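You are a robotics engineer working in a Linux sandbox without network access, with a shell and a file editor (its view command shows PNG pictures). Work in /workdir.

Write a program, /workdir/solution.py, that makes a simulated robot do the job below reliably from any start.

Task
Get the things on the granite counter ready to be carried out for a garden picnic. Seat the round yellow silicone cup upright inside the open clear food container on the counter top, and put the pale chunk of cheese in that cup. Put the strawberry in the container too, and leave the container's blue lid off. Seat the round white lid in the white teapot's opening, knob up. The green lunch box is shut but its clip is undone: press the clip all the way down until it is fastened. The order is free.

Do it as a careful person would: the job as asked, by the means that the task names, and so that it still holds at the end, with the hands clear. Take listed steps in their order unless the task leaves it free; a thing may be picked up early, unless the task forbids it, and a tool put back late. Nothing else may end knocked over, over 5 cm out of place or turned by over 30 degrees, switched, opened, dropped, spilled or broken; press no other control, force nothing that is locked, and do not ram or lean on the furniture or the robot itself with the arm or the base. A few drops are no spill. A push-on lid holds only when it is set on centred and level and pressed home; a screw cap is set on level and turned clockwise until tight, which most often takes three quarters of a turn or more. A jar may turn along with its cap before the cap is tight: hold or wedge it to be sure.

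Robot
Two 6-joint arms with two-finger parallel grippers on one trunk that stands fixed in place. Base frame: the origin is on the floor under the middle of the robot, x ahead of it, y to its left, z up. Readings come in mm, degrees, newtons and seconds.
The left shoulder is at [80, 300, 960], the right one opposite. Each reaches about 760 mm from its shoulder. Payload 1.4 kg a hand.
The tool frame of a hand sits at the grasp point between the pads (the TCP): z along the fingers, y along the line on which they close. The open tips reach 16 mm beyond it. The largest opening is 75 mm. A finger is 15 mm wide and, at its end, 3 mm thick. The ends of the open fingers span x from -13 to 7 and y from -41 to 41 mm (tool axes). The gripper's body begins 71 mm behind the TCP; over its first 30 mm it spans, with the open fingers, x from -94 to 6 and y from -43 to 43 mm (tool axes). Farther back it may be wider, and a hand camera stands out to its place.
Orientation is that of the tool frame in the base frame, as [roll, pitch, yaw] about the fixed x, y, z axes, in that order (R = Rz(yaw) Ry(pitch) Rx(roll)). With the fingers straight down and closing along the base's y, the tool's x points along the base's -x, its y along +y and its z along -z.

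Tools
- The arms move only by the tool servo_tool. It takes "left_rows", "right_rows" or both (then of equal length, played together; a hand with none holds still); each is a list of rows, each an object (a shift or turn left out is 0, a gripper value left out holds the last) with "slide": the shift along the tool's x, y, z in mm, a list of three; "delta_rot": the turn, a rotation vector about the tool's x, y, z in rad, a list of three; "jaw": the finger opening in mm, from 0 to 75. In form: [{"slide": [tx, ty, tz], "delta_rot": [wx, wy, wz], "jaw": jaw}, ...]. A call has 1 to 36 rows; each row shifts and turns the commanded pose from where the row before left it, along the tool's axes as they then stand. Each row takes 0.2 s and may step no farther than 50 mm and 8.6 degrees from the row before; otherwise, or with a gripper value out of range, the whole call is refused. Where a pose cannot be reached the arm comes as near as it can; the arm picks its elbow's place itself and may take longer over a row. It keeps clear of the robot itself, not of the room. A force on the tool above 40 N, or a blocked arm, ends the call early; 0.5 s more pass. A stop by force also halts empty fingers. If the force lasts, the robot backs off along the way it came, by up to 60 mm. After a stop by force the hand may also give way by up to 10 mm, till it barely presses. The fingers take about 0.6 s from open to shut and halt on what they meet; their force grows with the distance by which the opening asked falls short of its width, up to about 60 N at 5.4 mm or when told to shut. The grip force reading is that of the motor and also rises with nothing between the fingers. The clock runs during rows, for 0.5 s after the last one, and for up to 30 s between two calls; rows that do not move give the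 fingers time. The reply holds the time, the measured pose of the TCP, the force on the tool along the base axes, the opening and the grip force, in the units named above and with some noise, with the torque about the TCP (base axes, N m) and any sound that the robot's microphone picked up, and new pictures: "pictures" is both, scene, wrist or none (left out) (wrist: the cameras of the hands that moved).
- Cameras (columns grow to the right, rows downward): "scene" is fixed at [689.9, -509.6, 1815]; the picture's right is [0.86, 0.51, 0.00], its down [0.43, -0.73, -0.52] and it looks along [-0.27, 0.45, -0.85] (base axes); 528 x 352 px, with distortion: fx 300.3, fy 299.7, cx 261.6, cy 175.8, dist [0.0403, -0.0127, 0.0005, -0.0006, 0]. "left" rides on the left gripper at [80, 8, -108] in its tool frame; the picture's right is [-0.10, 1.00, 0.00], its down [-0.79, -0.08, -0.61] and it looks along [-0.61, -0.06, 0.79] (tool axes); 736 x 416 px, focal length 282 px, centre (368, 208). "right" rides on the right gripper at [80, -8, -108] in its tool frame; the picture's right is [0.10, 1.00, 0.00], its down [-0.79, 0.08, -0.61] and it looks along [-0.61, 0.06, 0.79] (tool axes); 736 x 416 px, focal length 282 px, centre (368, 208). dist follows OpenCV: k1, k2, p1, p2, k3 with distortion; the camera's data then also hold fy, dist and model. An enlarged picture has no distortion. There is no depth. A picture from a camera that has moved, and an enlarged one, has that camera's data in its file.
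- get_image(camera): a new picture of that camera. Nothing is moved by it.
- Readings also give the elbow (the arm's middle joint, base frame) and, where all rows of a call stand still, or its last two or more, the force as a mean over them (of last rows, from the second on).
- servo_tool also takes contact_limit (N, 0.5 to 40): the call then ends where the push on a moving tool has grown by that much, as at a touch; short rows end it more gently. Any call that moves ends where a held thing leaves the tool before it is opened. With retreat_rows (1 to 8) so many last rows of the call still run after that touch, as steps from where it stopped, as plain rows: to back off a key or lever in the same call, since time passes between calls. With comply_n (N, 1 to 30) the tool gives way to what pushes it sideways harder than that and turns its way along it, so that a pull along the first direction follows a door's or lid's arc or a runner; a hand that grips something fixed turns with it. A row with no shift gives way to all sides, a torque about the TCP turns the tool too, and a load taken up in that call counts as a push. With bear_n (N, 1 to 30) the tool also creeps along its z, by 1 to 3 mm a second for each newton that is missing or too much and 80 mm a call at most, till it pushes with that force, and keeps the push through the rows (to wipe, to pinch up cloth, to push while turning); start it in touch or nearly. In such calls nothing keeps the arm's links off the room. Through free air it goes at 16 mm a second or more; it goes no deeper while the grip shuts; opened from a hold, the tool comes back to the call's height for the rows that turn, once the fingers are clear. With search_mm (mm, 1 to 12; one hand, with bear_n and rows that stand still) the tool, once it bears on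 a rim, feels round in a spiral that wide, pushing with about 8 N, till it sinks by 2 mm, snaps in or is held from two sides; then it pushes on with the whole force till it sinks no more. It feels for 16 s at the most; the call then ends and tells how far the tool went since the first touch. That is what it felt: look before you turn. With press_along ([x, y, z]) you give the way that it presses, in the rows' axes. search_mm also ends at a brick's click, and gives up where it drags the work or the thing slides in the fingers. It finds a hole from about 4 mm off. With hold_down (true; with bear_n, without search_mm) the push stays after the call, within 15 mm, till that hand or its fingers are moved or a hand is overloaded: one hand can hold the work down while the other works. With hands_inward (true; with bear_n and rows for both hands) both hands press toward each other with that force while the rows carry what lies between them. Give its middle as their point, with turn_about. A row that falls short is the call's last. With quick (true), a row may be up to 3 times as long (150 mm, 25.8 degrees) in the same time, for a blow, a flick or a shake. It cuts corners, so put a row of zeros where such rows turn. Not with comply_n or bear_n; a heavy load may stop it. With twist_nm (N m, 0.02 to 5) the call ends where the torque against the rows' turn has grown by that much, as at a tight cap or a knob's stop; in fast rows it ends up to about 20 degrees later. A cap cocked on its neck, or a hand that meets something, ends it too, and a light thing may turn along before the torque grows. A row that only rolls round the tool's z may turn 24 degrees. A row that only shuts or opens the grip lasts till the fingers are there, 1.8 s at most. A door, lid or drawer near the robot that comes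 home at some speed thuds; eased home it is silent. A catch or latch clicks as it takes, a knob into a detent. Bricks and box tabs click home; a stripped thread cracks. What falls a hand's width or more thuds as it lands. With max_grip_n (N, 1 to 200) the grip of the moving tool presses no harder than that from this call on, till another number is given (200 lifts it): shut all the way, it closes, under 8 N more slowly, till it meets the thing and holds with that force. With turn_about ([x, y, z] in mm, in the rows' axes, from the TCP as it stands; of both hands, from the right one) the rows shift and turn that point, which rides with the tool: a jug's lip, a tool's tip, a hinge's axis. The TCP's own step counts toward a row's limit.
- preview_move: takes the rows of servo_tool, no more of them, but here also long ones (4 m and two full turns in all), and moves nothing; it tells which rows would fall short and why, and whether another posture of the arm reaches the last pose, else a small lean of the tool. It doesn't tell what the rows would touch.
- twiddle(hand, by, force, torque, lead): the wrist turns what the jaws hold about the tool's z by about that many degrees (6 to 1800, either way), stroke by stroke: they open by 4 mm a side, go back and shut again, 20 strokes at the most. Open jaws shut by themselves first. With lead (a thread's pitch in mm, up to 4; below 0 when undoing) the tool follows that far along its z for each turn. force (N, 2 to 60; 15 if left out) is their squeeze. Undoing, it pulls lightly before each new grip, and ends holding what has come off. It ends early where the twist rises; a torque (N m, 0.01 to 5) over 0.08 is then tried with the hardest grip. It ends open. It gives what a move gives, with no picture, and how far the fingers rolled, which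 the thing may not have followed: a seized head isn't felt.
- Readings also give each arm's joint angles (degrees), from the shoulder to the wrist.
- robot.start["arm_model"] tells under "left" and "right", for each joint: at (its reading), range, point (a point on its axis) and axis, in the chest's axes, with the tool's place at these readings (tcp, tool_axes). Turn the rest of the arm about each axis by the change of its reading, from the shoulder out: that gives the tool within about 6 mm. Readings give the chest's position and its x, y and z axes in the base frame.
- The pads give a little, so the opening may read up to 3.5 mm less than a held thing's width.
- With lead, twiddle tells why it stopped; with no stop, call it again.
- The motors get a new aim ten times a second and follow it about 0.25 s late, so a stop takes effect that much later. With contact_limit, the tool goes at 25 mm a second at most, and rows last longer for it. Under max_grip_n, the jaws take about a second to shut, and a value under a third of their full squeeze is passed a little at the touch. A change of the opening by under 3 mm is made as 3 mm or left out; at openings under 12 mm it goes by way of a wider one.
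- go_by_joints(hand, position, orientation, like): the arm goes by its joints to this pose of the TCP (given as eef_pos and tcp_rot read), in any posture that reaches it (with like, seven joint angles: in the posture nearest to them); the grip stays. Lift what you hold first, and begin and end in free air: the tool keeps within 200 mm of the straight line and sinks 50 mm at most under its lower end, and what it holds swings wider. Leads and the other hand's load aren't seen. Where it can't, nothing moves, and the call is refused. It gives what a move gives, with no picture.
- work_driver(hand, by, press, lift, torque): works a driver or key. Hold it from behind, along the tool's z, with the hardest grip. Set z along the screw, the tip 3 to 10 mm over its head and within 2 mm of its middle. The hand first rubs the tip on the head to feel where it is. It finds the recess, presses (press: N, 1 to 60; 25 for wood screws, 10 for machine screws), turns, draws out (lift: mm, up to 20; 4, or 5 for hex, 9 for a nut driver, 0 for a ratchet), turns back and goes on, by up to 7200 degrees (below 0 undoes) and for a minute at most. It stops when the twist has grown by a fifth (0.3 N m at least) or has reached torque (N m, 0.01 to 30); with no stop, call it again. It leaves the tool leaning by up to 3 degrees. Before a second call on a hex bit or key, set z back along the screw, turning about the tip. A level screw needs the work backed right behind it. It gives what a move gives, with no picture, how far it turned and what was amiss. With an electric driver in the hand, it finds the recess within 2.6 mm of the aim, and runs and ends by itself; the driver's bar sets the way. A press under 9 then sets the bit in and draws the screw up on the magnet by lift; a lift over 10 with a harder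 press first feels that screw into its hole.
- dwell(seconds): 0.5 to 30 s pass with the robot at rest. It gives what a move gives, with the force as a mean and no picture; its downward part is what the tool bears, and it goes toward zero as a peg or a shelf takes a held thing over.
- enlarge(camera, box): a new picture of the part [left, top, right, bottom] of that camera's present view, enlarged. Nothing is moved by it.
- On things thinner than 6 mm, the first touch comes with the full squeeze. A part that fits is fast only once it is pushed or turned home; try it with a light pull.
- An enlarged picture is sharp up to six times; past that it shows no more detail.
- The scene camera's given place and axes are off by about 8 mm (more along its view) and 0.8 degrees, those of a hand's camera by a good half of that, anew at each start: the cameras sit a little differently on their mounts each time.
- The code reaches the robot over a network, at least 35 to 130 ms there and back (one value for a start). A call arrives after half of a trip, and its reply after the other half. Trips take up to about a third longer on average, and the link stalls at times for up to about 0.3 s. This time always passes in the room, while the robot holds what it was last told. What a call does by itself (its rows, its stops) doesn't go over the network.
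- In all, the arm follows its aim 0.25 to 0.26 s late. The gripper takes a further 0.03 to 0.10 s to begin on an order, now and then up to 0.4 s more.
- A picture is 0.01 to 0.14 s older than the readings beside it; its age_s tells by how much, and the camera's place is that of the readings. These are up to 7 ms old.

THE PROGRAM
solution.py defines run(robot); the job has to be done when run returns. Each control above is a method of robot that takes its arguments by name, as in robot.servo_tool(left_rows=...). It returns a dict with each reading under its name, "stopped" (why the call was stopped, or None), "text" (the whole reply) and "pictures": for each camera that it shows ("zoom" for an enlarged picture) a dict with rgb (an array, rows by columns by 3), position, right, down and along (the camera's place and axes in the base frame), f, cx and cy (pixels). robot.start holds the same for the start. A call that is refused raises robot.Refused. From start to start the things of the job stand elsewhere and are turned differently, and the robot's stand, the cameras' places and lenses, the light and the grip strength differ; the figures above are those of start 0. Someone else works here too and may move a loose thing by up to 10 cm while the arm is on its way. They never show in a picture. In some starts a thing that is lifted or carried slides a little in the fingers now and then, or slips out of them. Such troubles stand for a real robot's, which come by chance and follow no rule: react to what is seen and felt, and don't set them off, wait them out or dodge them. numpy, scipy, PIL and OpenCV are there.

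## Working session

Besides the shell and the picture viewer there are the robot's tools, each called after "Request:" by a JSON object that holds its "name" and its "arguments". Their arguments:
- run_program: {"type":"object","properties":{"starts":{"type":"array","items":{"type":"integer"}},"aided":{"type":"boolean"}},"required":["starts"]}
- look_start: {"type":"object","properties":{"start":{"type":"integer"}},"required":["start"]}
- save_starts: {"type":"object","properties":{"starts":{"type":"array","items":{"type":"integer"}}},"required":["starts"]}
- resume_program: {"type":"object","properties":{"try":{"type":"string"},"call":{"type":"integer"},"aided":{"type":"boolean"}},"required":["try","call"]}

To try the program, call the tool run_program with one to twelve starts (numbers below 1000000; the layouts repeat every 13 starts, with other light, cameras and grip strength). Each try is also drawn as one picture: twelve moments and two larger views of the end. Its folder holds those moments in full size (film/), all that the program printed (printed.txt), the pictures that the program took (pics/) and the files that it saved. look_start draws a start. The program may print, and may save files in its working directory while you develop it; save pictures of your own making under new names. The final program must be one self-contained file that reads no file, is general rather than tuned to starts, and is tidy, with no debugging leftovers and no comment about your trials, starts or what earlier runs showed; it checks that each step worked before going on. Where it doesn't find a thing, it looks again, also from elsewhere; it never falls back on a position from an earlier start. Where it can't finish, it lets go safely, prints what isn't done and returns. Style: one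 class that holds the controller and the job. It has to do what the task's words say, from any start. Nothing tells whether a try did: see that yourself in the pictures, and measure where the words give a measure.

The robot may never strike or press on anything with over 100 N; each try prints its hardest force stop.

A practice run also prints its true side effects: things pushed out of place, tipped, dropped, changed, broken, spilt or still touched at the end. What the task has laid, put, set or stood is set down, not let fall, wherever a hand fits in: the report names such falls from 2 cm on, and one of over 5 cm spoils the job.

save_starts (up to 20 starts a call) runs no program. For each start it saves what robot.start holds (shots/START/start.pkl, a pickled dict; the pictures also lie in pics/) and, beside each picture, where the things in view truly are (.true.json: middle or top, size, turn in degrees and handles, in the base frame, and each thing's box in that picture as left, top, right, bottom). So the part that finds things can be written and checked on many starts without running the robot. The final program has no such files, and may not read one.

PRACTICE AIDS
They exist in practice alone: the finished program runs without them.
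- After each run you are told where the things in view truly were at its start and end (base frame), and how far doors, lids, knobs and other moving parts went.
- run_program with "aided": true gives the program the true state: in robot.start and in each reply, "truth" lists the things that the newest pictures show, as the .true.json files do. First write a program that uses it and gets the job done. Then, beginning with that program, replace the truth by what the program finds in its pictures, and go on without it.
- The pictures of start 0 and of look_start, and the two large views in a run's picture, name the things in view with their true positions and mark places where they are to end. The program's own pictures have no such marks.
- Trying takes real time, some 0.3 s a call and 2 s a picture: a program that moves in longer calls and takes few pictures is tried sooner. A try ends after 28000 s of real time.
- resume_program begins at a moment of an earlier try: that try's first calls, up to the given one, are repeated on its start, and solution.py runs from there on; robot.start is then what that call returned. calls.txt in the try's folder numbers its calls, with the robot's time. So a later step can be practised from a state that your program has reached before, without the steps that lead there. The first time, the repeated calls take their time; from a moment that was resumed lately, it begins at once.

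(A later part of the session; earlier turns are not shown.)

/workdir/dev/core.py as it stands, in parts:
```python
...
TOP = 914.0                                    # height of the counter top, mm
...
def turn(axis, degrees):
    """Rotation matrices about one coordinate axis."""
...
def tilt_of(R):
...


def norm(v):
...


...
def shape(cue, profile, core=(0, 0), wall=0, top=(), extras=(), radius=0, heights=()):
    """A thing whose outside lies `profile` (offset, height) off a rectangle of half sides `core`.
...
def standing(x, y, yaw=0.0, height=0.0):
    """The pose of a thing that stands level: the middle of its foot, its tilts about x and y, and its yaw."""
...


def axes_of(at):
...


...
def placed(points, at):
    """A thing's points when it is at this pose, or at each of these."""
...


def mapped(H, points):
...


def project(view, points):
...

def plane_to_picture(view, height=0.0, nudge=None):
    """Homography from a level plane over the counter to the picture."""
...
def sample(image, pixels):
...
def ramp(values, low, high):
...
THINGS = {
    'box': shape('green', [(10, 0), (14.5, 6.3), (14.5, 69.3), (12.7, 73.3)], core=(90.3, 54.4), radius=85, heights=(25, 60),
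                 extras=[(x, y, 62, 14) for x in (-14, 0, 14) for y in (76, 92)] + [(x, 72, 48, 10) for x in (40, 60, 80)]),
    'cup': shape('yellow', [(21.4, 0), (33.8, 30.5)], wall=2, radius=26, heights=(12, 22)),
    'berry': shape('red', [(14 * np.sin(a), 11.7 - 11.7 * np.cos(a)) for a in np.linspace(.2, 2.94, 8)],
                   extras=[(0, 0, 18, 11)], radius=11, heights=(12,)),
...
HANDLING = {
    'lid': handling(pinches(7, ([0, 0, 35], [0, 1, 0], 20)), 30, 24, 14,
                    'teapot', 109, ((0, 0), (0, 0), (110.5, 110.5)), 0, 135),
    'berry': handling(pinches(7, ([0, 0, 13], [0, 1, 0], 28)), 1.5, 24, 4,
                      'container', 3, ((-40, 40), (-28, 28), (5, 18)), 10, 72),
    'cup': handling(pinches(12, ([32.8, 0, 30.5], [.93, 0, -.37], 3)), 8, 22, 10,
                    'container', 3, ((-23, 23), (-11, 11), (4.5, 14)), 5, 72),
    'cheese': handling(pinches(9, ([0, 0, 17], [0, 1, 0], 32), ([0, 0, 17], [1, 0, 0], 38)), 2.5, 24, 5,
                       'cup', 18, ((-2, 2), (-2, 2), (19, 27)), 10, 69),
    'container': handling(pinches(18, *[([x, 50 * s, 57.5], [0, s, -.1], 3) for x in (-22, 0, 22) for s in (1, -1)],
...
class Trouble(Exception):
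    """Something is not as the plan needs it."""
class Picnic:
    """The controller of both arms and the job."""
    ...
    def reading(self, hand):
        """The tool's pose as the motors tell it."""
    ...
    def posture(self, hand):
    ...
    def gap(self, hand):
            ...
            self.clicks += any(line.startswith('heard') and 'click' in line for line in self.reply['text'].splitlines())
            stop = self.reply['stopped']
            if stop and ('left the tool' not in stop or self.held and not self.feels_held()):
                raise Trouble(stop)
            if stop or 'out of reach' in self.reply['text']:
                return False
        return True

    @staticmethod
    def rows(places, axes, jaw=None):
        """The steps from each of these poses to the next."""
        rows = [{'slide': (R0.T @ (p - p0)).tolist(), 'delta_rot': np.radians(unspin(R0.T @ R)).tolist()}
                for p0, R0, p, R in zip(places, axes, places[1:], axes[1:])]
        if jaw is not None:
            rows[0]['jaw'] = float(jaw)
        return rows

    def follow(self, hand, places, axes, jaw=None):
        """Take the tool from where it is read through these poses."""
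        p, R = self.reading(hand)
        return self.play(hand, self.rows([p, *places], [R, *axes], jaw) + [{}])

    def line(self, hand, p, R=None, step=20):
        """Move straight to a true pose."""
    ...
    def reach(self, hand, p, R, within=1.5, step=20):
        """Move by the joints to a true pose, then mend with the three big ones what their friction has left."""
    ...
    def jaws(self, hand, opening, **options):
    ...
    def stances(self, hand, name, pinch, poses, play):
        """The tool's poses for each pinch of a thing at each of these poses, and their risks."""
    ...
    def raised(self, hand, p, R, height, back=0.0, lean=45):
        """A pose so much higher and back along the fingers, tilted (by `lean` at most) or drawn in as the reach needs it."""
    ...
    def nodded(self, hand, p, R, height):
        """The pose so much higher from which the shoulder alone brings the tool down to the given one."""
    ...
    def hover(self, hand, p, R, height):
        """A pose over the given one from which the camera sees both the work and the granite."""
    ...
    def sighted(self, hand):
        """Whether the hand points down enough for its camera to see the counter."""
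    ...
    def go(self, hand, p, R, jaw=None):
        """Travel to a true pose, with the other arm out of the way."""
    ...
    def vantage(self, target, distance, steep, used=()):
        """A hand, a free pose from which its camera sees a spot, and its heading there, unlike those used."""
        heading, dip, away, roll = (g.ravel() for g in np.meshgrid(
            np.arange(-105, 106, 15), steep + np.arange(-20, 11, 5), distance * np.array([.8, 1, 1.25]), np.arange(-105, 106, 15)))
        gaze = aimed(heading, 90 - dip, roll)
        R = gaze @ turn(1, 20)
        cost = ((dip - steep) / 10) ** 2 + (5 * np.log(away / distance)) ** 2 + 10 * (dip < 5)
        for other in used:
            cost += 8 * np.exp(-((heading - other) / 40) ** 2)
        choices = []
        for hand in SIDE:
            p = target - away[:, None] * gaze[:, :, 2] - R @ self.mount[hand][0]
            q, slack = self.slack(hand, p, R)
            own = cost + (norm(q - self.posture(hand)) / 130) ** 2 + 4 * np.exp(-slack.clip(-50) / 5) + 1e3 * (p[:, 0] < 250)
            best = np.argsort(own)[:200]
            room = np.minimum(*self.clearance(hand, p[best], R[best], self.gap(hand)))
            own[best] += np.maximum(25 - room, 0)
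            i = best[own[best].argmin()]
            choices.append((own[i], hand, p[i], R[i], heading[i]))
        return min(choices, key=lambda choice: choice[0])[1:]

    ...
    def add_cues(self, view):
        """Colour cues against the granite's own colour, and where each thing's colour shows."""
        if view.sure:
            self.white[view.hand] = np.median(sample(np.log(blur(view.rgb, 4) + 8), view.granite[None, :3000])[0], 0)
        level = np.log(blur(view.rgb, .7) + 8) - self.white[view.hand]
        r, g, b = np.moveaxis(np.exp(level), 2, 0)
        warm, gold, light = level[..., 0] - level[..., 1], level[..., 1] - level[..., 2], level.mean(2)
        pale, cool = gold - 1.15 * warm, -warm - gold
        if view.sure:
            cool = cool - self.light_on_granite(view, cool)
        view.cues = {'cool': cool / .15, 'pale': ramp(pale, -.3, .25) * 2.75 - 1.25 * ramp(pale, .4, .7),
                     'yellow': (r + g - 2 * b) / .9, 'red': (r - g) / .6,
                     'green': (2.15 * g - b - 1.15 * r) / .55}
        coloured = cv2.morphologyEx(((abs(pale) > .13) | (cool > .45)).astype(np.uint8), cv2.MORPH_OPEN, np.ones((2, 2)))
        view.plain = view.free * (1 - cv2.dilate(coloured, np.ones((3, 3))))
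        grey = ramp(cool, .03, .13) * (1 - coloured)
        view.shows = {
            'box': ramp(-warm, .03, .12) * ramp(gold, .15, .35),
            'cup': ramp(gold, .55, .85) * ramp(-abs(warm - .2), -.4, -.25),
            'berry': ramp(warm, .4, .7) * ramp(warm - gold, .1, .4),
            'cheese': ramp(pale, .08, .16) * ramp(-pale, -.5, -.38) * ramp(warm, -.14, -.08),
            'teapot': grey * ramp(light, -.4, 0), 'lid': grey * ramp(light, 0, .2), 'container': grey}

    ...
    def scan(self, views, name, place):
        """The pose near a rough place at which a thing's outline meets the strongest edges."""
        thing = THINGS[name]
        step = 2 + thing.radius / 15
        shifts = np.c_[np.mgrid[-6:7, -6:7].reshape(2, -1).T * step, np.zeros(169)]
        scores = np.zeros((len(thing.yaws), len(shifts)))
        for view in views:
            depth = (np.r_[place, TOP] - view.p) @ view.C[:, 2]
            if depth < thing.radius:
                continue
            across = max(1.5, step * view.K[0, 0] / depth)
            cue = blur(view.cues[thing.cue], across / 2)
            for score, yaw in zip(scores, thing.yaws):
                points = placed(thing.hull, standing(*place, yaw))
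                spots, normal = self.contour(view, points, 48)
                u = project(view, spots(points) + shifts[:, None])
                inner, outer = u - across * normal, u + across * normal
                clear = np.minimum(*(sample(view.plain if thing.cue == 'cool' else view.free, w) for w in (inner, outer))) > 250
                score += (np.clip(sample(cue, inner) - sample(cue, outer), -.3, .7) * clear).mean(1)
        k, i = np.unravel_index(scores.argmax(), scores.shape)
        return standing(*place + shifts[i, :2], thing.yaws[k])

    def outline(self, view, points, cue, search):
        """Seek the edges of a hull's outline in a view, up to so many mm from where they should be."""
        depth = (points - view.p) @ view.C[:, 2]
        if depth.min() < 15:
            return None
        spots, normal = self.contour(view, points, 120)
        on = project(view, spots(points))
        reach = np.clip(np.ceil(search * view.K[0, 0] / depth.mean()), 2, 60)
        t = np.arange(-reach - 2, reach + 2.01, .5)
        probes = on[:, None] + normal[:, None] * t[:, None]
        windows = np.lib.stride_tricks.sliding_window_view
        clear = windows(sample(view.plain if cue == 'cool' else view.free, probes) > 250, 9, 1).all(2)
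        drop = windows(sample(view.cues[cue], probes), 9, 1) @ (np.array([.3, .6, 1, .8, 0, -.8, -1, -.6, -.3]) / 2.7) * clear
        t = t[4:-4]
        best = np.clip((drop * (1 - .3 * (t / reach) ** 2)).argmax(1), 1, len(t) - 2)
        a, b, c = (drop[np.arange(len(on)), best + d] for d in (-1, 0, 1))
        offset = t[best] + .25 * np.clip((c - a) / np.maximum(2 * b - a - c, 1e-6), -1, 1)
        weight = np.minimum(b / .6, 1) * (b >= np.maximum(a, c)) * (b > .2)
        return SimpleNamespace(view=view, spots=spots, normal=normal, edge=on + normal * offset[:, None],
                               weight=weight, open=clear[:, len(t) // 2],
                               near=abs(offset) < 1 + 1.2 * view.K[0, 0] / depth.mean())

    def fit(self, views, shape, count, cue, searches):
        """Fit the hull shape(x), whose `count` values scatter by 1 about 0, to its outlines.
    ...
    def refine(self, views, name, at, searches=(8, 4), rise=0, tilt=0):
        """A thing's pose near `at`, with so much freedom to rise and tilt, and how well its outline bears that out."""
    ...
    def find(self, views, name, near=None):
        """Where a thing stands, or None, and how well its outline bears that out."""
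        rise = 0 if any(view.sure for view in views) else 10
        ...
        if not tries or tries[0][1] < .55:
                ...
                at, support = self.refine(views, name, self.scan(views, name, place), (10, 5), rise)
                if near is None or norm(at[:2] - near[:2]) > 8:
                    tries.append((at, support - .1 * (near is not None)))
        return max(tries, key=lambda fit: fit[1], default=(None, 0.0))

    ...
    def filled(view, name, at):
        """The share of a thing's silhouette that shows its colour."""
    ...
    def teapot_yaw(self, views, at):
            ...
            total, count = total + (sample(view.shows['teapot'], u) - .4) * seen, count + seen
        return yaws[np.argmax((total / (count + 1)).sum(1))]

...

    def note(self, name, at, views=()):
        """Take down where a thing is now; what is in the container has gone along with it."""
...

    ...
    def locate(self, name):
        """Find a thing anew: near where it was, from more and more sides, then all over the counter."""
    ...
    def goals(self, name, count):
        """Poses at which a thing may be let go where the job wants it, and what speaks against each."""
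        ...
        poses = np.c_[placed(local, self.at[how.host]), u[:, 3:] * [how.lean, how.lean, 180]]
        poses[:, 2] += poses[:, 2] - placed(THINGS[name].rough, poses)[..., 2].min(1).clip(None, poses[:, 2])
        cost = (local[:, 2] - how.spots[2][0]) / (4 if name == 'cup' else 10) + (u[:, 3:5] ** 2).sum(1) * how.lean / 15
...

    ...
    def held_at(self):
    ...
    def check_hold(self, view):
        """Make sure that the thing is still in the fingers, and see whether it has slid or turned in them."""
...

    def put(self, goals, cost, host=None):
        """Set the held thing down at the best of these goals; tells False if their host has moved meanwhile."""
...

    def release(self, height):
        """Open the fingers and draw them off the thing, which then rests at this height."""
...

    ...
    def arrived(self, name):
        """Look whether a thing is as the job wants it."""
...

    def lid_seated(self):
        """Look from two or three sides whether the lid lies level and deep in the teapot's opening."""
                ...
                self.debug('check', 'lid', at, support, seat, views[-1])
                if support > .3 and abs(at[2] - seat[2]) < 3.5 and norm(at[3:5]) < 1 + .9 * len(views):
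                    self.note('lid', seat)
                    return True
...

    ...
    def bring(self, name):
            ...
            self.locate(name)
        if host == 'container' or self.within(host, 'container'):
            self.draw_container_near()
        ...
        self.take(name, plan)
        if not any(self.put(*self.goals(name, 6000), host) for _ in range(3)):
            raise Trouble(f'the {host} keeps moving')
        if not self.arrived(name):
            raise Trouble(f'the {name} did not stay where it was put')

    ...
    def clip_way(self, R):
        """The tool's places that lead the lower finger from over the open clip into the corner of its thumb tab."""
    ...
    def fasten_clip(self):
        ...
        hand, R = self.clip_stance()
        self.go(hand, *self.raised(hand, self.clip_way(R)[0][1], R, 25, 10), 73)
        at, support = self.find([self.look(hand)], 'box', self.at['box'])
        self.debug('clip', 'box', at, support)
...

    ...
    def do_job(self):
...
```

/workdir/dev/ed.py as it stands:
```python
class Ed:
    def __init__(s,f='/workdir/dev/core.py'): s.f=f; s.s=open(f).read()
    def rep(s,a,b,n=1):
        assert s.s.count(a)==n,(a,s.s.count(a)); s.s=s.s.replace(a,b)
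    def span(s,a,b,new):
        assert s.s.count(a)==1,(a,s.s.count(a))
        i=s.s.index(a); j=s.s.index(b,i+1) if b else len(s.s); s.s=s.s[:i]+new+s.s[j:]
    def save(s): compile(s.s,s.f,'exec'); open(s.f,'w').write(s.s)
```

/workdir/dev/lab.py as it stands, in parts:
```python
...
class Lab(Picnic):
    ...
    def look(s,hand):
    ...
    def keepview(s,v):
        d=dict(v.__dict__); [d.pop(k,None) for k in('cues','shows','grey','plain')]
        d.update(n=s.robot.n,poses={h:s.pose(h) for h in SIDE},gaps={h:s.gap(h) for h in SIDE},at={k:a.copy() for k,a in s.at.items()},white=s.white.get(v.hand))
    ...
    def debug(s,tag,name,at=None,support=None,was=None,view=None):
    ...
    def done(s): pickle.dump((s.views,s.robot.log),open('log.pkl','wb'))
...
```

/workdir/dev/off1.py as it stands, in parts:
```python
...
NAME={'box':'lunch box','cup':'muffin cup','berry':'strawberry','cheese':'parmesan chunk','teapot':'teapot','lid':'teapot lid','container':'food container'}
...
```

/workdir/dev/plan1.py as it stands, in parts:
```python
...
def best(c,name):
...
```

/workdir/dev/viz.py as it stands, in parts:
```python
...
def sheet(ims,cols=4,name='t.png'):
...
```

```bash
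cd /workdir/dev && cat > e2.py <<'E'
from ed import Ed
e=Ed()
e.rep("poses[:, 2] += poses[:, 2] - placed(THINGS[name].rough, poses)[..., 2].min(1).clip(None, poses[:, 2])","poses[:, 2] += poses[:, 2] - placed(THINGS[name].hull, poses)[..., 2].min(1)")
e.rep("(5, 18)), 10, 72),","(5, 18)), 10, 76),")
e.rep("(4.5, 14)), 5, 72)","(4.5, 14)), 5, 78)")
e.rep("(19, 27)), 10, 69),","(19, 27)), 10, 73),")
e.span("    def put(self","    def release(self",'''    def put(self, goals, cost, host=None, checked=False):
        """Set the held thing down at the best of these goals; tells False if their host has to be found anew first."""
        held, hand, how = self.held, self.held.hand, HANDLING[self.held.name]
        pinch = SimpleNamespace(p=-(held.place @ held.axes)[None], R=held.axes.T[None], out=(held.out @ held.axes)[None],
                                width=np.array([self.gap(hand)]))
        risk = self.stances(hand, held.name, pinch, goals, how.narrow).risk[:, 0] + cost
        if risk.min() > 25:
            raise Trouble(f'there is no room to set the {held.name} down')
        goal = goals[risk.argmin()].copy()
        anchor = host and self.outermost(host)
        base = self.at.get(anchor)
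        over = self.at[host][2] + how.over - goal[2] if host else 30
        easing = host == 'teapot'
        print('   put risk', risk.min(), host and (goal[:3] - base[:3]) @ axes_of(base))  #dev

        def stance(height):
            R = axes_of(goal) @ held.axes.T
            return self.nodded(hand, goal[:3] - R @ held.place, R, height)

        self.go(hand, *stance(over + 5) if tilt_of(stance(over + 5)[1]) < 56 else self.hover(hand, *stance(over), 25))
        for first, lower, within in ((True, .45 * over, 2), (False, 10 * easing, 1.2)):
            view = self.look(hand) if self.sighted(hand) else None
            self.check_hold(view)
            seen, support = self.find([view], anchor, base) if view and host else (base, 0)
            self.debug('host', anchor or held.name, seen, support, base, view)
            shift = norm(seen[:2] - base[:2]) + abs(seen[5] - base[5]) if support > .4 else np.inf
            if shift < (12 if first or view and view.sure else 6):
                if shift > 4 or not view.sure:
                    goal[:3], base = seen[:3] + turn(2, seen[5] - base[5]) @ (goal[:3] - base[:3]), seen
            elif host and first and not checked or support > .5 and view.sure:
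                self.reach(hand, *stance(over + 5), 8)
                return False
            if first:
                self.reach(hand, *stance(over), 4)
            self.reach(hand, *stance(lower), within, 12)
        if easing and not self.ease_in(hand, goal[2]):
            self.reach(hand, *stance(over + 5), 8)
            return False
        self.debug('down', held.name, self.held_at(), 0, goal)
        self.release(self.at[host][2] + how.rest - TOP if host else 0)
        return True

    def ease_in(self, hand, level):
        """Circle the lid under the soft arm's light push till its plug drops in; tells False if nothing bears it."""
        angle = np.arange(0, 961, 20)
        size = np.interp(angle, (0, 240, 780, 960), (0, 1, 1, 0))
        for along, across, down in ((4.5, 8.5, 30), (7.5, 12, 3)):
            p, R = self.reading(hand)
            circling = np.c_[along * size * np.cos(np.radians(angle)), across * size * np.sin(np.radians(angle)), 0 * size - down]
            way = np.vstack([np.linspace([0, 0, 0], circling[0], 9), circling])
            self.follow(hand, p + way @ turn(2, self.posture(hand)[0]).T, [R] * len(way))
            sunk = level - self.held_at()[2]
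            print('   sunk', sunk)  #dev
            if sunk > -1.5:
                break
        return sunk < 12

''')
e.rep("    def note(self",'''    def outermost(self, name):
        return 'container' if self.within(name, 'container') else name

    def note(self''')
e.span("        if not any(self.put(","        if not self.arrived(name):\n            raise Trouble(f'the {name} did not stay",'''        for checked in (False, True, True):
            if self.put(*self.goals(name, 6000), host, checked):
                break
            self.locate(self.outermost(host))
        else:
            raise Trouble(f'the {host} keeps moving')
''')
e.rep("        if host == 'container' or self.within(host, 'container'):","        if self.outermost(host) == 'container':")
# find: keep the yaw
e.rep("                if near is None or norm(at[:2] - near[:2]) > 8:\n                    tries.append((at, support - .1 * (near is not None)))",
"""                if near is None:
                    tries.append((at, support))
                elif norm(at[:2] - near[:2]) > 8:
                    at[5] = near[5] + ((at[5] - near[5] + 90) % 180 - 90) * THINGS[name].core.any()
                    tries.append((at, support - .1))""")
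e.rep("        return yaws[np.argmax((total / (count + 1)).sum(1))]",
"""        turned = (yaws - self.at['teapot'][5] + 180) % 360 - 180 if 'teapot' in self.at else 0
        return yaws[np.argmax((total / (count + 1)).sum(1) - np.minimum((turned / 25) ** 2, 4))]""")
e.rep("            own[best] += np.maximum(25 - room, 0)\n","            own[best] += np.maximum(25 - room, 0) + 30 * bool(self.held and self.held.hand == hand)\n")
# masks
e.rep("'red': (r - g) / .6,","'red': warm / .7,")
e.rep("        view.plain = view.free * (1 - cv2.dilate(coloured, np.ones((3, 3))))\n",
"""        leafy = ((warm < -.08) & (gold > .2)).astype(np.uint8)
        view.clear = {cue: view.free for cue in view.cues}
        for cue, other in (('cool', coloured), ('red', leafy)):
            view.clear[cue] = view.free * (1 - cv2.dilate(other, np.ones((3, 3))))
""")
e.rep("sample(view.plain if thing.cue == 'cool' else view.free, w)","sample(view.clear[thing.cue], w)")
e.rep("sample(view.plain if cue == 'cool' else view.free, probes)","sample(view.clear[cue], probes)")
e.rep("'berry': ramp(warm, .4, .7) * ramp(warm - gold, .1, .4),","'berry': ramp(warm, .2, .45) * ramp(warm - gold, .1, .3),")
# lid
e.span("                if support > .3 and abs(at[2] - seat[2]) < 3.5","                    self.note('lid', seat)",
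'''                ajar = norm(at[3:5]) / 3.7 + np.mean([self.slit(view, seat) for view in views]) / .26
                print('   ajar', ajar)  #dev
                if support > .3 and abs(at[2] - seat[2]) < 3.5 and ajar < 1 + len(views) / 4:
''')
e.rep("    def lid_seated(self",'''    @staticmethod
    def slit(view, seat):
        """How dark a gap shows under the lid's rim."""
        heading = np.arctan2(*(view.p - seat[:3])[1::-1]) + np.linspace(-1, 1, 41)[:, None]
        band = seat[:3] + np.stack(np.broadcast_arrays(42 * np.cos(heading), 42 * np.sin(heading), np.arange(-2, 24, .5)), -1)
        return np.median(ndimage.black_tophat(sample(view.grey, project(view, band)), (1, 14)).max(1))

    def lid_seated(self''')
e.rep("        self.go(hand, *self.raised(hand, self.clip_way(R)[0][1], R, 25, 10), 73)\n","        self.jaws(hand, 73, max_grip_n=200)\n        self.go(hand, *self.raised(hand, self.clip_way(R)[0][1], R, 25, 10))\n")
e.save()
e=Ed('/workdir/dev/lab.py'); e.rep("'grey','plain')","'grey','clear')"); e.save()
E
python3 e2.py; cat lidchk.py | head -30; cat viz.py | head -40; grep -n "check\|down" ../runs/040_start5/printed.txt | cut -c1-170 | tail -32
```

```text
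from viz import *
def loadview(run,n):
    V,L=pickle.load(open(f'/workdir/runs/{run}/log.pkl','rb'))
    v=SimpleNamespace(**[d for d in V if d['n']==int(n)][0])
    c=Picnic(SimpleNamespace(start={})); c.white={v.hand:v.white}; c.at=v.at; c.edge=360; c.add_cues(v)
    return c,v
if __name__=='__main__':
  ims=[]
  for a in sys.argv[1:]:
    c,v=loadview(*a.split(':'))
    pot,s=c.refine([v],'teapot',c.at['teapot'],rise=5)
    seat=np.r_[pot[:3]+109*UP,0,0,0]
    loose=np.diag([.5,.5,5,0,0,0])[2:3]
    x,sup,sh=c.fit([v],lambda x:placed(THINGS['lid'].hull,seat+x@loose),1,'cool',(8,4))
    h=np.degrees(np.arctan2(*(v.p-pot[:3])[1::-1]))
    A=np.radians(h+np.arange(-60,61,3)); Z=np.arange(-2,24,.5)
    P=seat[:3]+np.stack(np.broadcast_arrays(42*np.cos(A)[:,None],42*np.sin(A)[:,None],Z),-1)
    g=sample(v.cues['dark']*.6,project(v,P)); slit=ndimage.white_tophat(g,(1,14)).max(1)
    print(a,'pot',(pot-c.at['teapot'])[:3],round(s,2),'lid',x@loose[:,:3],round(sup,2),'slit',np.percentile(slit*100,[25,50,80]).round(0).tolist())
    ims.append(over(v,placed(THINGS['lid'].hull,seat),size=400))
  sheet(ims,4)
from off1 import *
def draw(v,X,im,col=(255,0,255),s=1):
    if ((X-v.p)@v.C[:,2]).min()<10: return
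    u=cv2.convexHull(project(v,X).astype(np.float32))[:,0]
    cv2.polylines(im,[(((u+.5)*s-.5)*16).astype(np.int32)],True,col,1,cv2.LINE_AA,4)
def crop(v,X,im,size=360,pad=1.4):
    u=project(v,X); c=(u.min(0)+u.max(0))/2; r=min(np.ptp(u,axis=0).max()/2*pad,330); s=size/2/r
    out=cv2.warpAffine(im,np.array([[s,0,size/2-s*c[0]],[0,s,size/2-s*c[1]]]),(size,size),flags=cv2.INTER_CUBIC)
    return out,lambda P:(project(v,P)-c)*s+size/2
def sheet(ims,cols=4,name='t.png'):
    ims=list(ims)
    while len(ims)%cols: ims.append(ims[0]*0)
    cv2.imwrite('/workdir/dev/'+name,np.vstack([np.hstack(ims[i:i+cols]) for i in range(0,len(ims),cols)])[...,::-1])
def grey(a): return np.dstack([np.clip(a*200+30,0,255).astype(np.uint8)]*3)
def over(v,X,im=None,size=360,pad=1.4,col=(255,0,255)):
    out,f=crop(v,X,v.rgb if im is None else im,size,pad)
    cv2.polylines(out,[(cv2.convexHull(f(X).astype(np.float32))*16).astype(np.int32)],True,col,1,cv2.LINE_AA,4); return out
27:   down lid [ 539.  -198.3  934.1] [   0.7   -3.2 -173.4] d [13.3  3.2 -1.8] sup 0.00 gap 18.7 27.8 TRUE [ 537. -194.  935.] -166.0 1
56:   down lid [ 534.8 -140.4  933.5] [ 1.3 -3.  20.8] d [10.1  4.  -2.4] sup 0.00 gap 18.7 28.0 TRUE [ 533. -139.  934.] -154.0 1
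85:   down lid [ 538.1 -190.8  934. ] [   0.8   -3.1 -166.5] d [13.5  4.2 -1.9] sup 0.00 gap 18.3 26.6 TRUE [ 536. -189.  934.] -152.0 1
114:   down lid [ 536.7 -133.9  934.2] [   0.6   -2.3 -170.9] d [10.6  6.1 -1.7] sup 0.00 gap 18.7 25.9 TRUE [ 535. -130.  935.] -154.0 1
143:   down lid [ 536.3 -184.8  933.8] [ 1.2 -2.8 14.6] d [12.1  3.  -2.1] sup 0.00 gap 18.3 26.6 TRUE [ 534. -182.  934.] -150.0 1
172:   down lid [ 533.5 -176.4  933.4] [   0.4   -3.5 -173.2] d [10.6  1.7 -2.6] sup 0.00 gap 18.7 26.7 TRUE [ 531. -172.  935.] -155.0 1
199:   down berry [523.3  15.8 926.4] [ -0.1  -0.2 -11.6] d [-0.2 -1.1 -1.1] sup 0.00 gap 21.8 5.9 TRUE [524.  18. 929.] -65.0 23
203:   check container [614.6  45.  942.8] [ 0.   0.  18.9] d [ 0.1 -0.4  0. ] sup 0.86 TRUE [616.  47. 943.] -161.0 0
204:   check berry [524.5  15.7 928.6] [  0.    0.  -11.6] d [ 1.2 -0.1  3. ] sup 0.33 fill 0.42 TRUE [525.  18. 928.] -66.0 23
206:   check container [614.7  45.2 942.8] [ 0.   0.  18.9] d [0.1 0.2 0. ] sup 0.83 TRUE [616.  47. 943.] -161.0 0
207:   check berry [524.   15.1 928.6] [  0.    0.  -11.6] d [ 0.6 -0.7  3. ] sup 0.48 fill 0.42 TRUE [525.  18. 928.] -66.0 23
248:   down berry [608.7  17.5 943.8] [ -7.8   6.2 -47.2] d [-0.5  0.8  1. ] sup 0.00 gap 22.6 2.6 TRUE [609.  21. 947.] -100.0 30
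250:   check container [615.   44.7 942.8] [ 0.   0.  18.7] d [ 0.  -0.1  0. ] sup 0.82 TRUE [616.  46. 943.] -161.0 0
251:   check berry [606.5  15.1 928.6] [  0.   0. -48.] d [-0.6 -0.8  0. ] sup 0.47 fill 0.23 TRUE [607.  19. 932.] -105.0 23
253:   check container [615.   44.6 942.8] [ 0.   0.  18.8] d [ 0.  -0.1  0. ] sup 0.76 TRUE [616.  46. 943.] -161.0 0
254:   check berry [607.5  17.3 928.6] [  0.    0.  -47.9] d [0.4 1.5 0. ] sup 0.42 fill 0.53 TRUE [607.  19. 932.] -105.0 23
256:   check container [615.   44.5 942.8] [ 0.  0. 19.] d [-0.  -0.1  0. ] sup 0.72 TRUE [616.  46. 943.] -161.0 0
257:   check berry [607.9  17.  928.6] [  0.    0.  -47.6] d [0.6 1.4 0. ] sup 0.41 fill 0.37 TRUE [607.  19. 932.] -105.0 23
279:   down cup [628.7  52.8 947.2] [  -1.7    3.6 -145.2] d [ 0.  -0.9  0.4] sup 0.00 gap 3.5 9.2 TRUE [630.  53. 947.] 18.0 4
281:   check container [615.2  45.2 942.8] [ 0.   0.  19.2] d [0.2 0.7 0. ] sup 0.75 TRUE [617.  47. 943.] -161.0 0
282:   check cup [637.   52.7 932.2] [   0.    0. -145.] d [ 9.1 -0.4  0. ] sup 0.40 fill 0.90 TRUE [644.  60. 943.] 17.0 33
283:   check free cup [637.8  54.4 931.7] [   5.5   -0.9 -145. ] d [10.1  2.8 -0.4] sup 0.43 TRUE [644.  60. 943.] 17.0 33
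285:   check container [615.2  44.8 942.8] [ 0.   0.  18.8] d [-0.  -0.4  0. ] sup 0.76 TRUE [617.  47. 943.] -161.0 0
286:   check cup [637.6  54.5 932.2] [   0.     0.  -145.4] d [9.6 2.  0. ] sup 0.35 fill 0.93 TRUE [644.  60. 943.] 17.0 33
287:   check free cup [636.7  56.  936.4] [   6.8   -2.5 -145.4] d [9.5 5.2 4.3] sup 0.46 TRUE [644.  60. 943.] 17.0 33
289:   check container [615.5  44.9 942.8] [ 0.   0.  18.9] d [0.3 0.1 0. ] sup 0.78 TRUE [617.  47. 943.] -161.0 0
290:   check cup [637.4  54.4 932.2] [   0.     0.  -145.3] d [9.2 1.7 0. ] sup 0.36 fill 0.85 TRUE [644.  60. 943.] 17.0 33
291:   check free cup [640.4  55.4 933. ] [   1.8   -8.7 -145.3] d [14.5  3.1  1. ] sup 0.41 TRUE [644.  60. 943.] 17.0 33
313:   down cheese [638.2  54.1 958.6] [  3.2  -4.9 -33. ] d [0.4 0.1 2.4] sup 0.00 gap 32.0 3.4 TRUE [638.  56. 959.] 146.0 14
315:   check container [616.5  44.3 942.8] [ 0.   0.  17.3] d [ 1.  -0.6  0. ] sup 0.65 TRUE [618.  46. 943.] -161.0 0
316:   check cheese [638.7  53.2 948. ] [  0.    0.  -34.6] d [-1.9 -0.3  0. ] sup 0.00 fill 0.88 TRUE [642.  57. 951.] 145.0 13
```

```bash
cd /workdir/dev && cat > cupchk.py <<'E'
from viz import *
import time
def load(run,ns):
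    V,L=pickle.load(open(f'/workdir/runs/{run}/log.pkl','rb')); vs=[]
    for n in ns:
        v=SimpleNamespace(**[d for d in V if d['n']==int(n)][0])
        c=Picnic(SimpleNamespace(start={})); c.white={v.hand:v.white}; c.at=v.at; c.edge=360; c.add_cues(v); vs.append(v)
    T=[r.get('truth') for n,_,_,r in L if n==int(ns[-1])][0]
    return c,vs,{a['name']:a for a in T or []}
if __name__=='__main__':
  ims=[]
  for a in sys.argv[2:]:
    run,ns=a.split(':'); c,vs,T=load(run,ns.split(',')); name=sys.argv[1]
    for k in range(1,len(vs)+1):
        at,s=c.find(vs[:k],name,standing(*c.at[name][[0,1,5]],3))
        print(a,k,at,round(s,2),'fill',round(c.filled(vs[k-1],name,at),2),end=' ')
        if name=='cup':
            t=time.time(); fits=[]
            for h in range(0,360,45):
                lean=turn(2,h)@[25,0,0]; st=at+np.r_[0,0,10,lean[:2],0]; st[:2]-=np.cross(lean,UP)[:2]*.2
                fits.append(c.refine(vs[:k],name,st,(8,4),rise=6,tilt=10))
            f,b=max(fits,key=lambda f:f[1]); print('| free',f,round(b,2),round(time.time()-t,1),end=' ')
        else: f=at
        t=T.get(NAME[name]); print(t and (t['centre'],t['tilt']))
    ims+=[over(v,placed(THINGS[name].hull,f),size=260,pad=1.8) for v in vs]
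  sheet(ims,5)
E
grep -n "check cup\|check berry" ../runs/040_start2/printed.txt ../runs/034_start9/printed.txt ../runs/040_start3/printed.txt| cut -c1-150; grep -B3 "check cup" ../runs/040_start5/printed.txt | grep look | cut -c1-30;  grep -B3 "check cup" ../runs/040_start2/printed.txt ../runs/034_start9/printed.txt| grep look | cut -c1-70; grep -B2 "check berry" ../runs/040_start[235]/printed.txt ../runs/034_start9/printed.txt| grep look | cut -c1-70
```

```text
../runs/040_start2/printed.txt:49:   check berry [551.6 -35.6 928.6] [ 0.   0.  11.8] d [-7.7  1.4  0. ] sup 0.55 fill 0.50 TRUE [547. -32. 932.] -18.
../runs/040_start2/printed.txt:74:   check cup [603.6 -40.2 932.2] [   0.     0.  -162.6] d [ 8.3 -2.8  0. ] sup 0.97 fill 0.93 TRUE [601. -38. 934.] 
../runs/034_start9/printed.txt:79:   check berry [479.2  -6.3 928.6] [   0.     0.  -154.6] d [-0.2 -0.7  3. ] sup 0.40 fill 0.52 TRUE [478.  -3. 928.
../runs/034_start9/printed.txt:82:   check berry [479.3  -6.1 928.6] [   0.     0.  -154.6] d [-0.1 -0.5  3. ] sup 0.43 fill 0.27 TRUE [478.  -3. 928.
../runs/034_start9/printed.txt:85:   check berry [479.3  -6.1 928.6] [   0.     0.  -154.6] d [-0.1 -0.5  3. ] sup 0.43 fill 0.67 TRUE [478.  -3. 928.
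../runs/034_start9/printed.txt:119:   check berry [623.3  -2.7 928.6] [   0.     0.  -158.3] d [3.7 2.9 0. ] sup 0.61 fill 0.76 TRUE [621.  -1. 932.] 
../runs/034_start9/printed.txt:145:   check cup [596.3 -32.2 932.2] [   0.     0.  -167.5] d [ 3.6 -6.   0. ] sup 0.97 fill 0.92 TRUE [594. -32. 934.]
../runs/040_start3/printed.txt:359:   check cup [677.1  95.7 932.2] [  0.   0. 112.] d [9.1 1.3 0. ] sup 0.92 fill 0.91 TRUE [678.  98. 934.] 3.0 0
 [360] look left 244 moved [-0
 [363] look right 292 moved [-
 [366] look left 272 moved [-0
../runs/040_start2/printed.txt- [122] look left 333 moved [-0.1  1.3 -
../runs/034_start9/printed.txt- [212] look left 270 moved [ 0.4  0.5 -
../runs/040_start2/printed.txt- [96] look left 314 moved [1.1 0.5 1.2]
../runs/040_start5/printed.txt- [262] look left 352 moved [ 0.8  1.7 -
../runs/040_start5/printed.txt- [264] look left 407 moved [-0.4 -0.2 -
../runs/040_start5/printed.txt- [324] look left 317 moved [1.  1.5 0.1
../runs/040_start5/printed.txt- [327] look right 293 moved [ 1.3  1.1 
../runs/040_start5/printed.txt- [330] look left 377 moved [0.5 2.1 0.2
../runs/034_start9/printed.txt- [133] look right 345 moved [-0.5  0.3 
../runs/034_start9/printed.txt- [136] look left 298 moved [ 0.5  0.4 -
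../runs/034_start9/printed.txt- [139] look right 233 moved [ 0.5 -1.2 
../runs/034_start9/printed.txt- [177] look right 405 moved [-0.3 -0.3 
```

```bash
cd /workdir/dev && python3 cupchk.py berry 040_start2:96 040_start5:262,264 040_start5:324,327,330 034_start9:133,136,139 034_start9:177 | cut -c1-150; python3 cupchk.py cup 040_start5:360,363,366 040_start2:122 034_start9:212 | cut -c1-220
```

```text
040_start2:96 1 [551.4 -35.4 917.    0.    0.   11.4] 0.9 fill 0.54 ([547.0, -32.0, 932.0], 45)
040_start5:262,264 1 [524.2  15.5 917.    0.    0.  -11.6] 0.59 fill 0.44 ([525.0, 18.0, 928.0], 23)
040_start5:262,264 2 [524.   15.4 917.    0.    0.  -11.6] 0.81 fill 0.45 ([525.0, 18.0, 928.0], 23)
040_start5:324,327,330 1 [607.3  15.2 917.    0.    0.  -47.9] 0.86 fill 0.29 ([607.0, 19.0, 932.0], 23)
040_start5:324,327,330 2 [607.9  17.6 917.    0.    0.  -47.9] 0.64 fill 0.58 ([607.0, 19.0, 932.0], 23)
040_start5:324,327,330 3 [608.   17.3 917.    0.    0.  -47.9] 0.68 fill 0.4 ([607.0, 19.0, 932.0], 23)
034_start9:133,136,139 1 [ 479.1   -6.1  917.     0.     0.  -154.6] 0.9 fill 0.56 ([478.0, -3.0, 928.0], 23)
034_start9:133,136,139 2 [ 479.1   -6.   917.     0.     0.  -154.6] 0.86 fill 0.32 ([478.0, -3.0, 928.0], 23)
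034_start9:133,136,139 3 [ 479.1   -6.   917.     0.     0.  -154.6] 0.86 fill 0.65 ([478.0, -3.0, 928.0], 23)
034_start9:177 1 [ 623.8   -2.1  917.     0.     0.  -158.5] 0.71 fill 0.83 ([621.0, -1.0, 932.0], 42)
040_start5:360,363,366 1 [ 637.1   52.7  917.     0.     0.  -145.4] 0.41 fill 0.9 | free [ 650.3   62.3  929.6   15.9  -28.9 -145.4] 1.0 0.2 ([644.0, 60.0, 943.0], 33)
040_start5:360,363,366 2 [ 637.6   54.5  917.     0.     0.  -145.4] 0.35 fill 0.93 | free [ 650.6   62.1  929.2   15.5  -28.9 -145.4] 0.97 0.3 ([644.0, 60.0, 943.0], 33)
040_start5:360,363,366 3 [ 637.4   54.2  917.     0.     0.  -145.4] 0.34 fill 0.85 | free [ 650.5   62.1  929.2   15.5  -28.8 -145.4] 0.97 0.3 ([644.0, 60.0, 943.0], 33)
040_start2:122 1 [ 603.6  -40.2  917.     0.     0.  -161.5] 0.96 fill 0.93 | free [ 603.6  -40.5  916.8   -0.5   -0.  -161.5] 1.0 0.2 ([601.0, -38.0, 934.0], 0)
034_start9:212 1 [ 596.3  -32.2  917.     0.     0.  -168.3] 0.93 fill 0.92 | free [ 595.7  -31.1  919.     0.8   -0.9 -168.3] 1.0 0.2 ([594.0, -32.0, 934.0], 2)
```

View /workdir/dev/t.png

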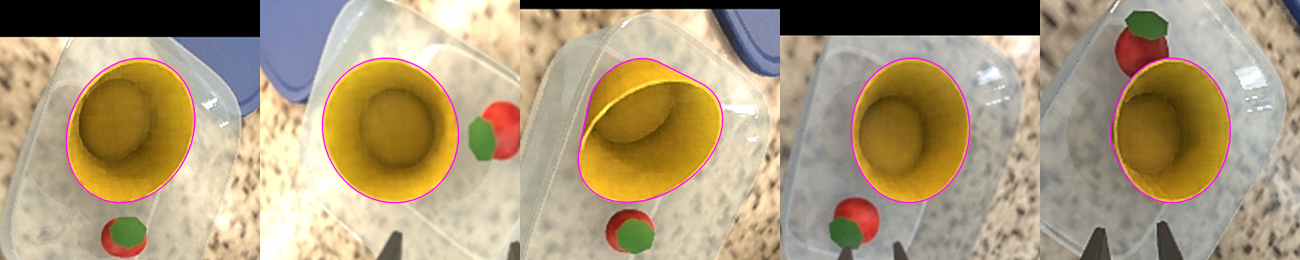

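```bash
cd /workdir/dev && cat > e3.py <<'E'
from ed import Ed
e=Ed()
e.span("            if name == 'cup' and at is not None:","                self.note(name, at)\n                if not self.within",'''            if name == 'cup' and at is not None and support < .85:
                free, better = self.leaning_cup(views, at)
                self.debug('check free', name, free, better)
                if norm(free[3:5]) > 10 and better > support + .15:
                    at, support = free, better
            if support > .65 - .05 * len(views) or name == 'berry' and support > .3 and self.filled(views[-1], name, at) > .5:
''')
e.rep("    @staticmethod\n    def filled(",'''    def leaning_cup(self, views, at):
        """The pose near `at` that fits the cup best if it may lean any way."""
        starts = [at + np.r_[turn(2, heading)[:2, :2] @ [0, 5], 10, turn(2, heading)[:2, :2] @ [25, 0], 0] for heading in range(0, 360, 45)]
        return max((self.refine(views, 'cup', start, rise=6, tilt=10) for start in [at] + starts), key=lambda fit: fit[1])

    @staticmethod
    def filled(''')
e.save()
E
python3 e3.py; python3 - <<'E'
import json
for k in range(13):
    T=json.load(open(f'/workdir/shots/{k}/pics/000_scene.true.json'))
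    T=T if isinstance(T,list) else T.get('things',T)
    if k==0: print([ (a['name'],a.get('centre'),a.get('size')) for a in T])
    print(k,[(a['name'],[int(x) for x in a['centre']],a.get('yaw')) for a in T if a.get('centre') and 914<a['centre'][2]<1100 and a['name'] not in('lunch box','muffin cup','strawberry','parmesan chunk','teapot','teapot lid','lunch box clip','lunch box lid')])
E
```

```text
[('muffin cup', [577.0, 217.0, 930.0], [68.0, 68.0, 31.0]), ('food container', [566.0, 98.0, 943.0], [128.0, 102.0, 57.0]), ('parmesan chunk', [406.0, 77.0, 927.0], [38.0, 32.0, 26.0]), ('strawberry', [430.0, 295.0, 928.0], [29.0, 29.0, 33.0]), ('teapot lid', [408.0, -32.0, 934.0], [86.0, 86.0, 40.0]), ('teapot', [615.0, -295.0, 973.0], [253.0, 140.0, 119.0]), ('lunch box clip', [489.0, 383.0, 976.0], None), ('dishwasher start button', [376.0, -325.0, 835.0], None), ('lunch box', [576.0, 383.0, 936.0], [210.0, 145.0, 44.0]), ('lunch box lid', [577.0, 385.0, 982.0], None), ('narrow cabinet drawer', [581.0, 387.0, 775.0], None), ('dishwasher door', [405.0, -122.0, 489.0], None)]
0 [('food container', [566, 98, 943], -165.0)]
1 [('food container', [617, -63, 943], 173.0)]
2 [('food container', [579, -34, 943], 7.0)]
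3 [('food container', [662, 124, 943], 115.0)]
4 [('food container', [619, -80, 943], -85.0)]
5 [('food container', [616, 47, 943], -161.0)]
6 [('food container', [552, 43, 943], -8.0)]
7 [('food container', [550, -13, 943], -90.0)]
8 [('food container', [544, -44, 943], -4.0)]
9 [('food container', [575, -25, 943], -179.0)]
10 [('food container', [533, 28, 943], 4.0)]
11 [('food container', [576, 64, 943], -79.0)]
12 [('food container', [726, -9, 943], -11.0)]
```

```bash
cd /workdir/dev && cat replay.py | head -40; ls ba*.pkl | tr '\n' ' '; sed -n 1,20p col.py
```

```text
from viz import *
from PIL import Image
import re
class Replay:
    Refused=KeyError
    def __init__(s,run):
        s.L=pickle.load(open(f'/workdir/runs/{run}/log.pkl','rb'))[1]; s.i=0
        s.P=[f for f in sorted(glob.glob(f'/workdir/runs/{run}/pics/*.png')) if '/000_' not in f]; s.start=s.L[0][3]
    def servo_tool(s,**k):
        r=s.L[s.i]; s.i+=1; assert r[1]=='servo_tool',r[:2]; return r[3]
    def get_image(s,camera):
        r=s.L[s.i]; s.i+=1; assert r[1]=='get_image'; f=s.P.pop(0); j=json.load(open(f[:-3]+'json')); j['rgb']=np.array(Image.open(f))[...,:3]
        return {'pictures':{camera:j}}
def survey_views(run):
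    c=Picnic(Replay(run)); out=[]
    class Stop(Exception): pass
    def mc(views): out.extend(views); raise Stop
    c.map_counter=mc
    try: c.survey()
    except Stop: pass
    del c.map_counter; return c,out
if __name__=='__main__':
    c,V=survey_views(sys.argv[1]); c.knit(V); ims=[]
    for v in V[5:]:
        im=v.rgb.copy()
        for u in v.granite: cv2.circle(im,tuple(u.astype(int).tolist()),2,(255,0,255),-1)
        print(len(v.granite)); ims.append(cv2.resize(im,None,fx=.7,fy=.7,interpolation=cv2.INTER_AREA))
    sheet(ims,3)
ba0.pkl ba1.pkl ba10.pkl ba11.pkl ba12.pkl ba13.pkl ba16.pkl ba2.pkl ba25.pkl ba3.pkl ba4.pkl ba5.pkl ba6.pkl ba7.pkl ba8.pkl ba9.pkl from ba0 import *
import json
STS=[0,1,2,3,4,5,6,7,8,9,10,11,12,13,16,25]
def truth(st): return {a['name']:a for a in json.load(open(f'../shots/{st%13}/pics/000_scene.true.json'))['things']}
def proj(v,X):
    d=(np.asarray(X,float)-v['p'])@v['C']; return d[...,:2]/d[...,2:]*v['K'][0,0]+v['K'][:2,2]
def load(st):
    V=pickle.load(open(f'ba{st}.pkl','rb'))
    for v in V: v['o']=v['o'].astype(np.float32); v['w']=v['w'].astype(np.float32)
    W=np.array([v['w']**2 for v in V]); O=(np.array([v['o'] for v in V])*W).sum(0)/(W.sum(0)+1e-9)
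    for v in V:
        A,B,s=match(v['o'],v['w'],O.astype(np.float32),(W.sum(0)>0).astype(np.float32),3,thr=.8)
        B=B[(B[:,0]>truth(st)['dishwasher start button']['centre'][0] if 'dishwasher start button' in truth(st) else B[:,0]>380)]
        u=app(homog(v),B).round().astype(int); l=np.log(cv2.GaussianBlur(v['rgb'].astype(np.float32),(0,0),4)+8)
        v['wb']=np.median(l[u[:,1],u[:,0]],0); v['gu']=u
    return V
def feats(v,s=.8):
    l=np.log(cv2.GaussianBlur(v['rgb'].astype(np.float32),(0,0),s)+8)-v['wb']
    lum=l.mean(2); hp=lum-cv2.GaussianBlur(lum,(0,0),2.5)
    return np.dstack([lum,l[...,0]-l[...,1],l[...,1]-l[...,2],np.sqrt(cv2.GaussianBlur(hp*hp,(0,0),2.5))]).astype(np.float32)
```

```bash
cd /workdir/dev && cat > top.py <<'E'
from viz import *
ims=[]
G=np.array([[0,-2.2,950],[-2.2,0,620],[0,0,1]])
for st in range(13):
    V=pickle.load(open(f'ba{st}.pkl','rb')); best=np.full((300,560),1e9); out=np.zeros((300,560,3),np.uint8)
    for v in V:
        vv=SimpleNamespace(p=v['p'],C=v['C'],K=v['K']); H=plane_to_picture(vv)@G
        f=cv2.warpPerspective(v['rgb'],H,(560,300),flags=cv2.WARP_INVERSE_MAP|cv2.INTER_LINEAR)
        m=np.ones(v['rgb'].shape[:2],np.uint8); m[250:,250:490]=0
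        m=cv2.warpPerspective(m,H,(560,300),flags=cv2.WARP_INVERSE_MAP)
        XY=mapped(G,np.dstack(np.meshgrid(np.arange(560),np.arange(300)))); d=norm(XY-v['p'][:2])/(v['p'][2]-914)
        ok=(m>0)&(d<best)&((np.dstack([XY,np.full((300,560),914)])-v['p'])@v['C'][:,2]>0); best[ok]=d[ok]; out[ok]=f[ok]
    cv2.putText(out,str(st),(5,25),0,.8,(255,0,255),2); ims.append(cv2.resize(out,None,fx=.8,fy=.8,interpolation=cv2.INTER_AREA))
sheet(ims,4)
E
python3 top.py
```

```text
(no output)
```

View /workdir/dev/t.png

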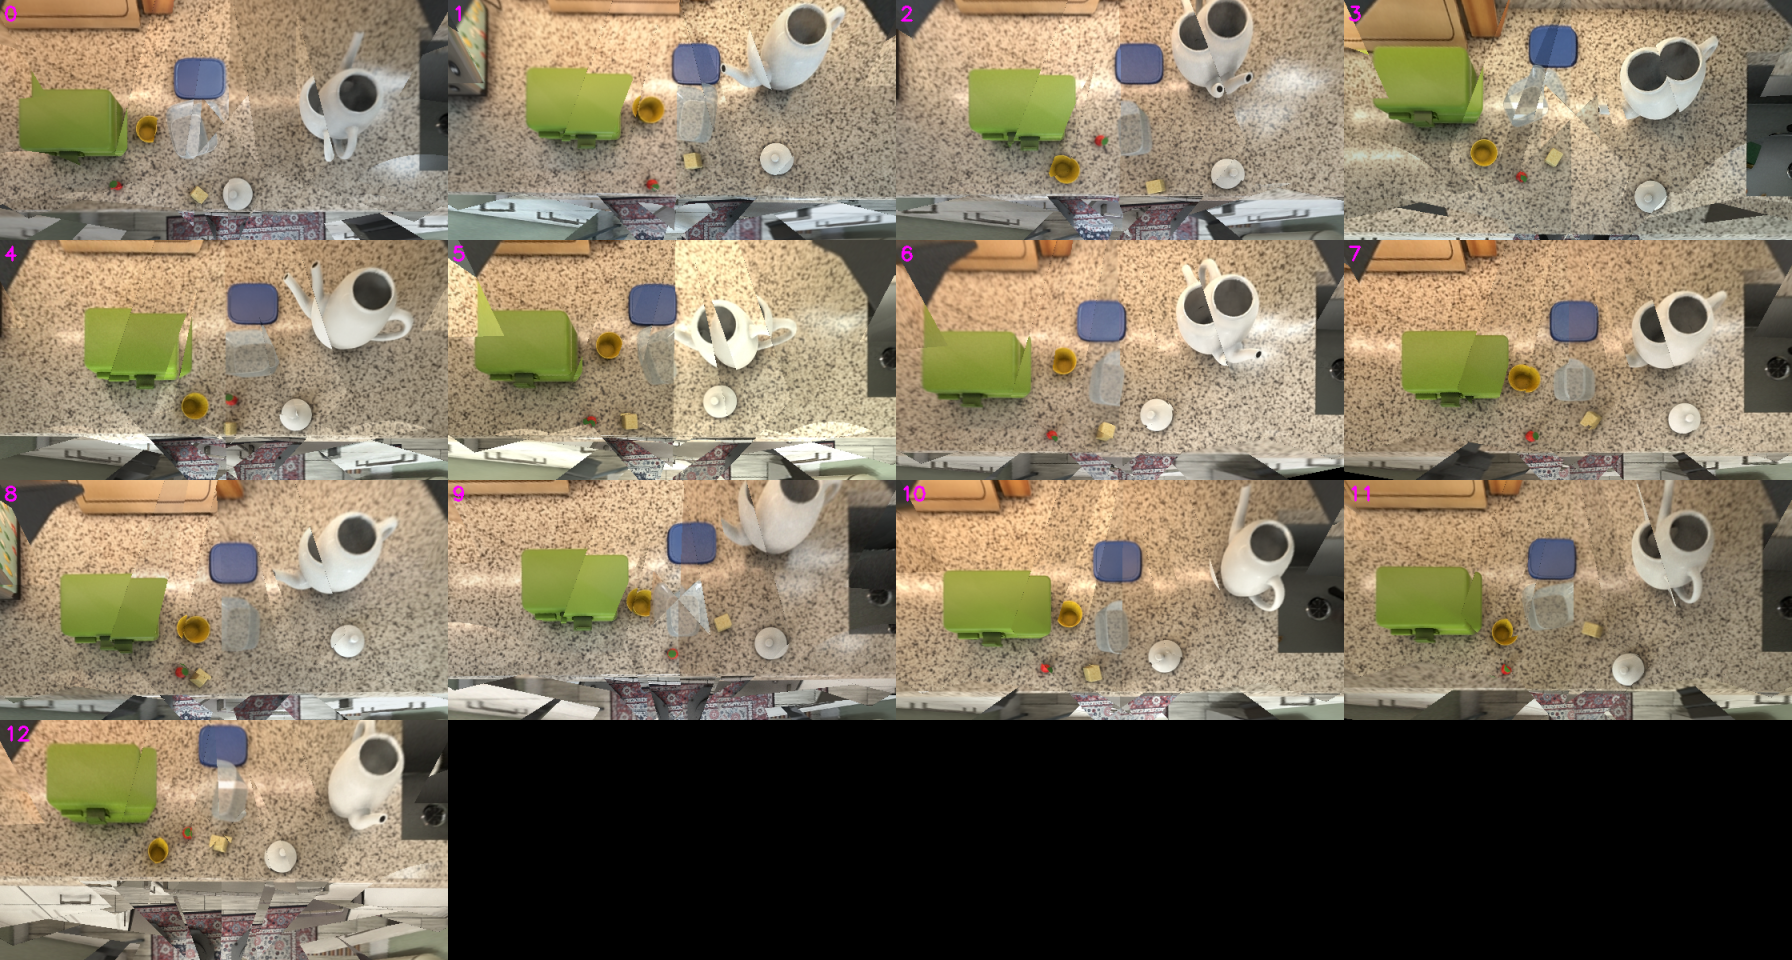

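```bash
cd /workdir/dev && cat > full_wrapper.py <<'E'
import sys
sys.path.insert(0,'/workdir/dev')
from lab import *
def run(robot):
    out=sys.stdout; sys.stdout=open('log.txt','w',buffering=1)
    c=Lab(robot); t=time.process_time()
    try: c.do_job()
    except BaseException:
        import traceback; traceback.print_exc(file=sys.stdout); raise
    finally:
        c.done(); print('END calls',c.robot.n,'cpu',int(time.process_time()-t)); sys.stdout.close(); sys.stdout=out
        print(''.join(l for l in open('log.txt') if l.startswith(('TROUBLE','Not','END')))[:600])
E
sed -i "s#printed.txt#log.txt#" dig.py && cp full_wrapper.py ../solution.py
```

```text
(no output)
```

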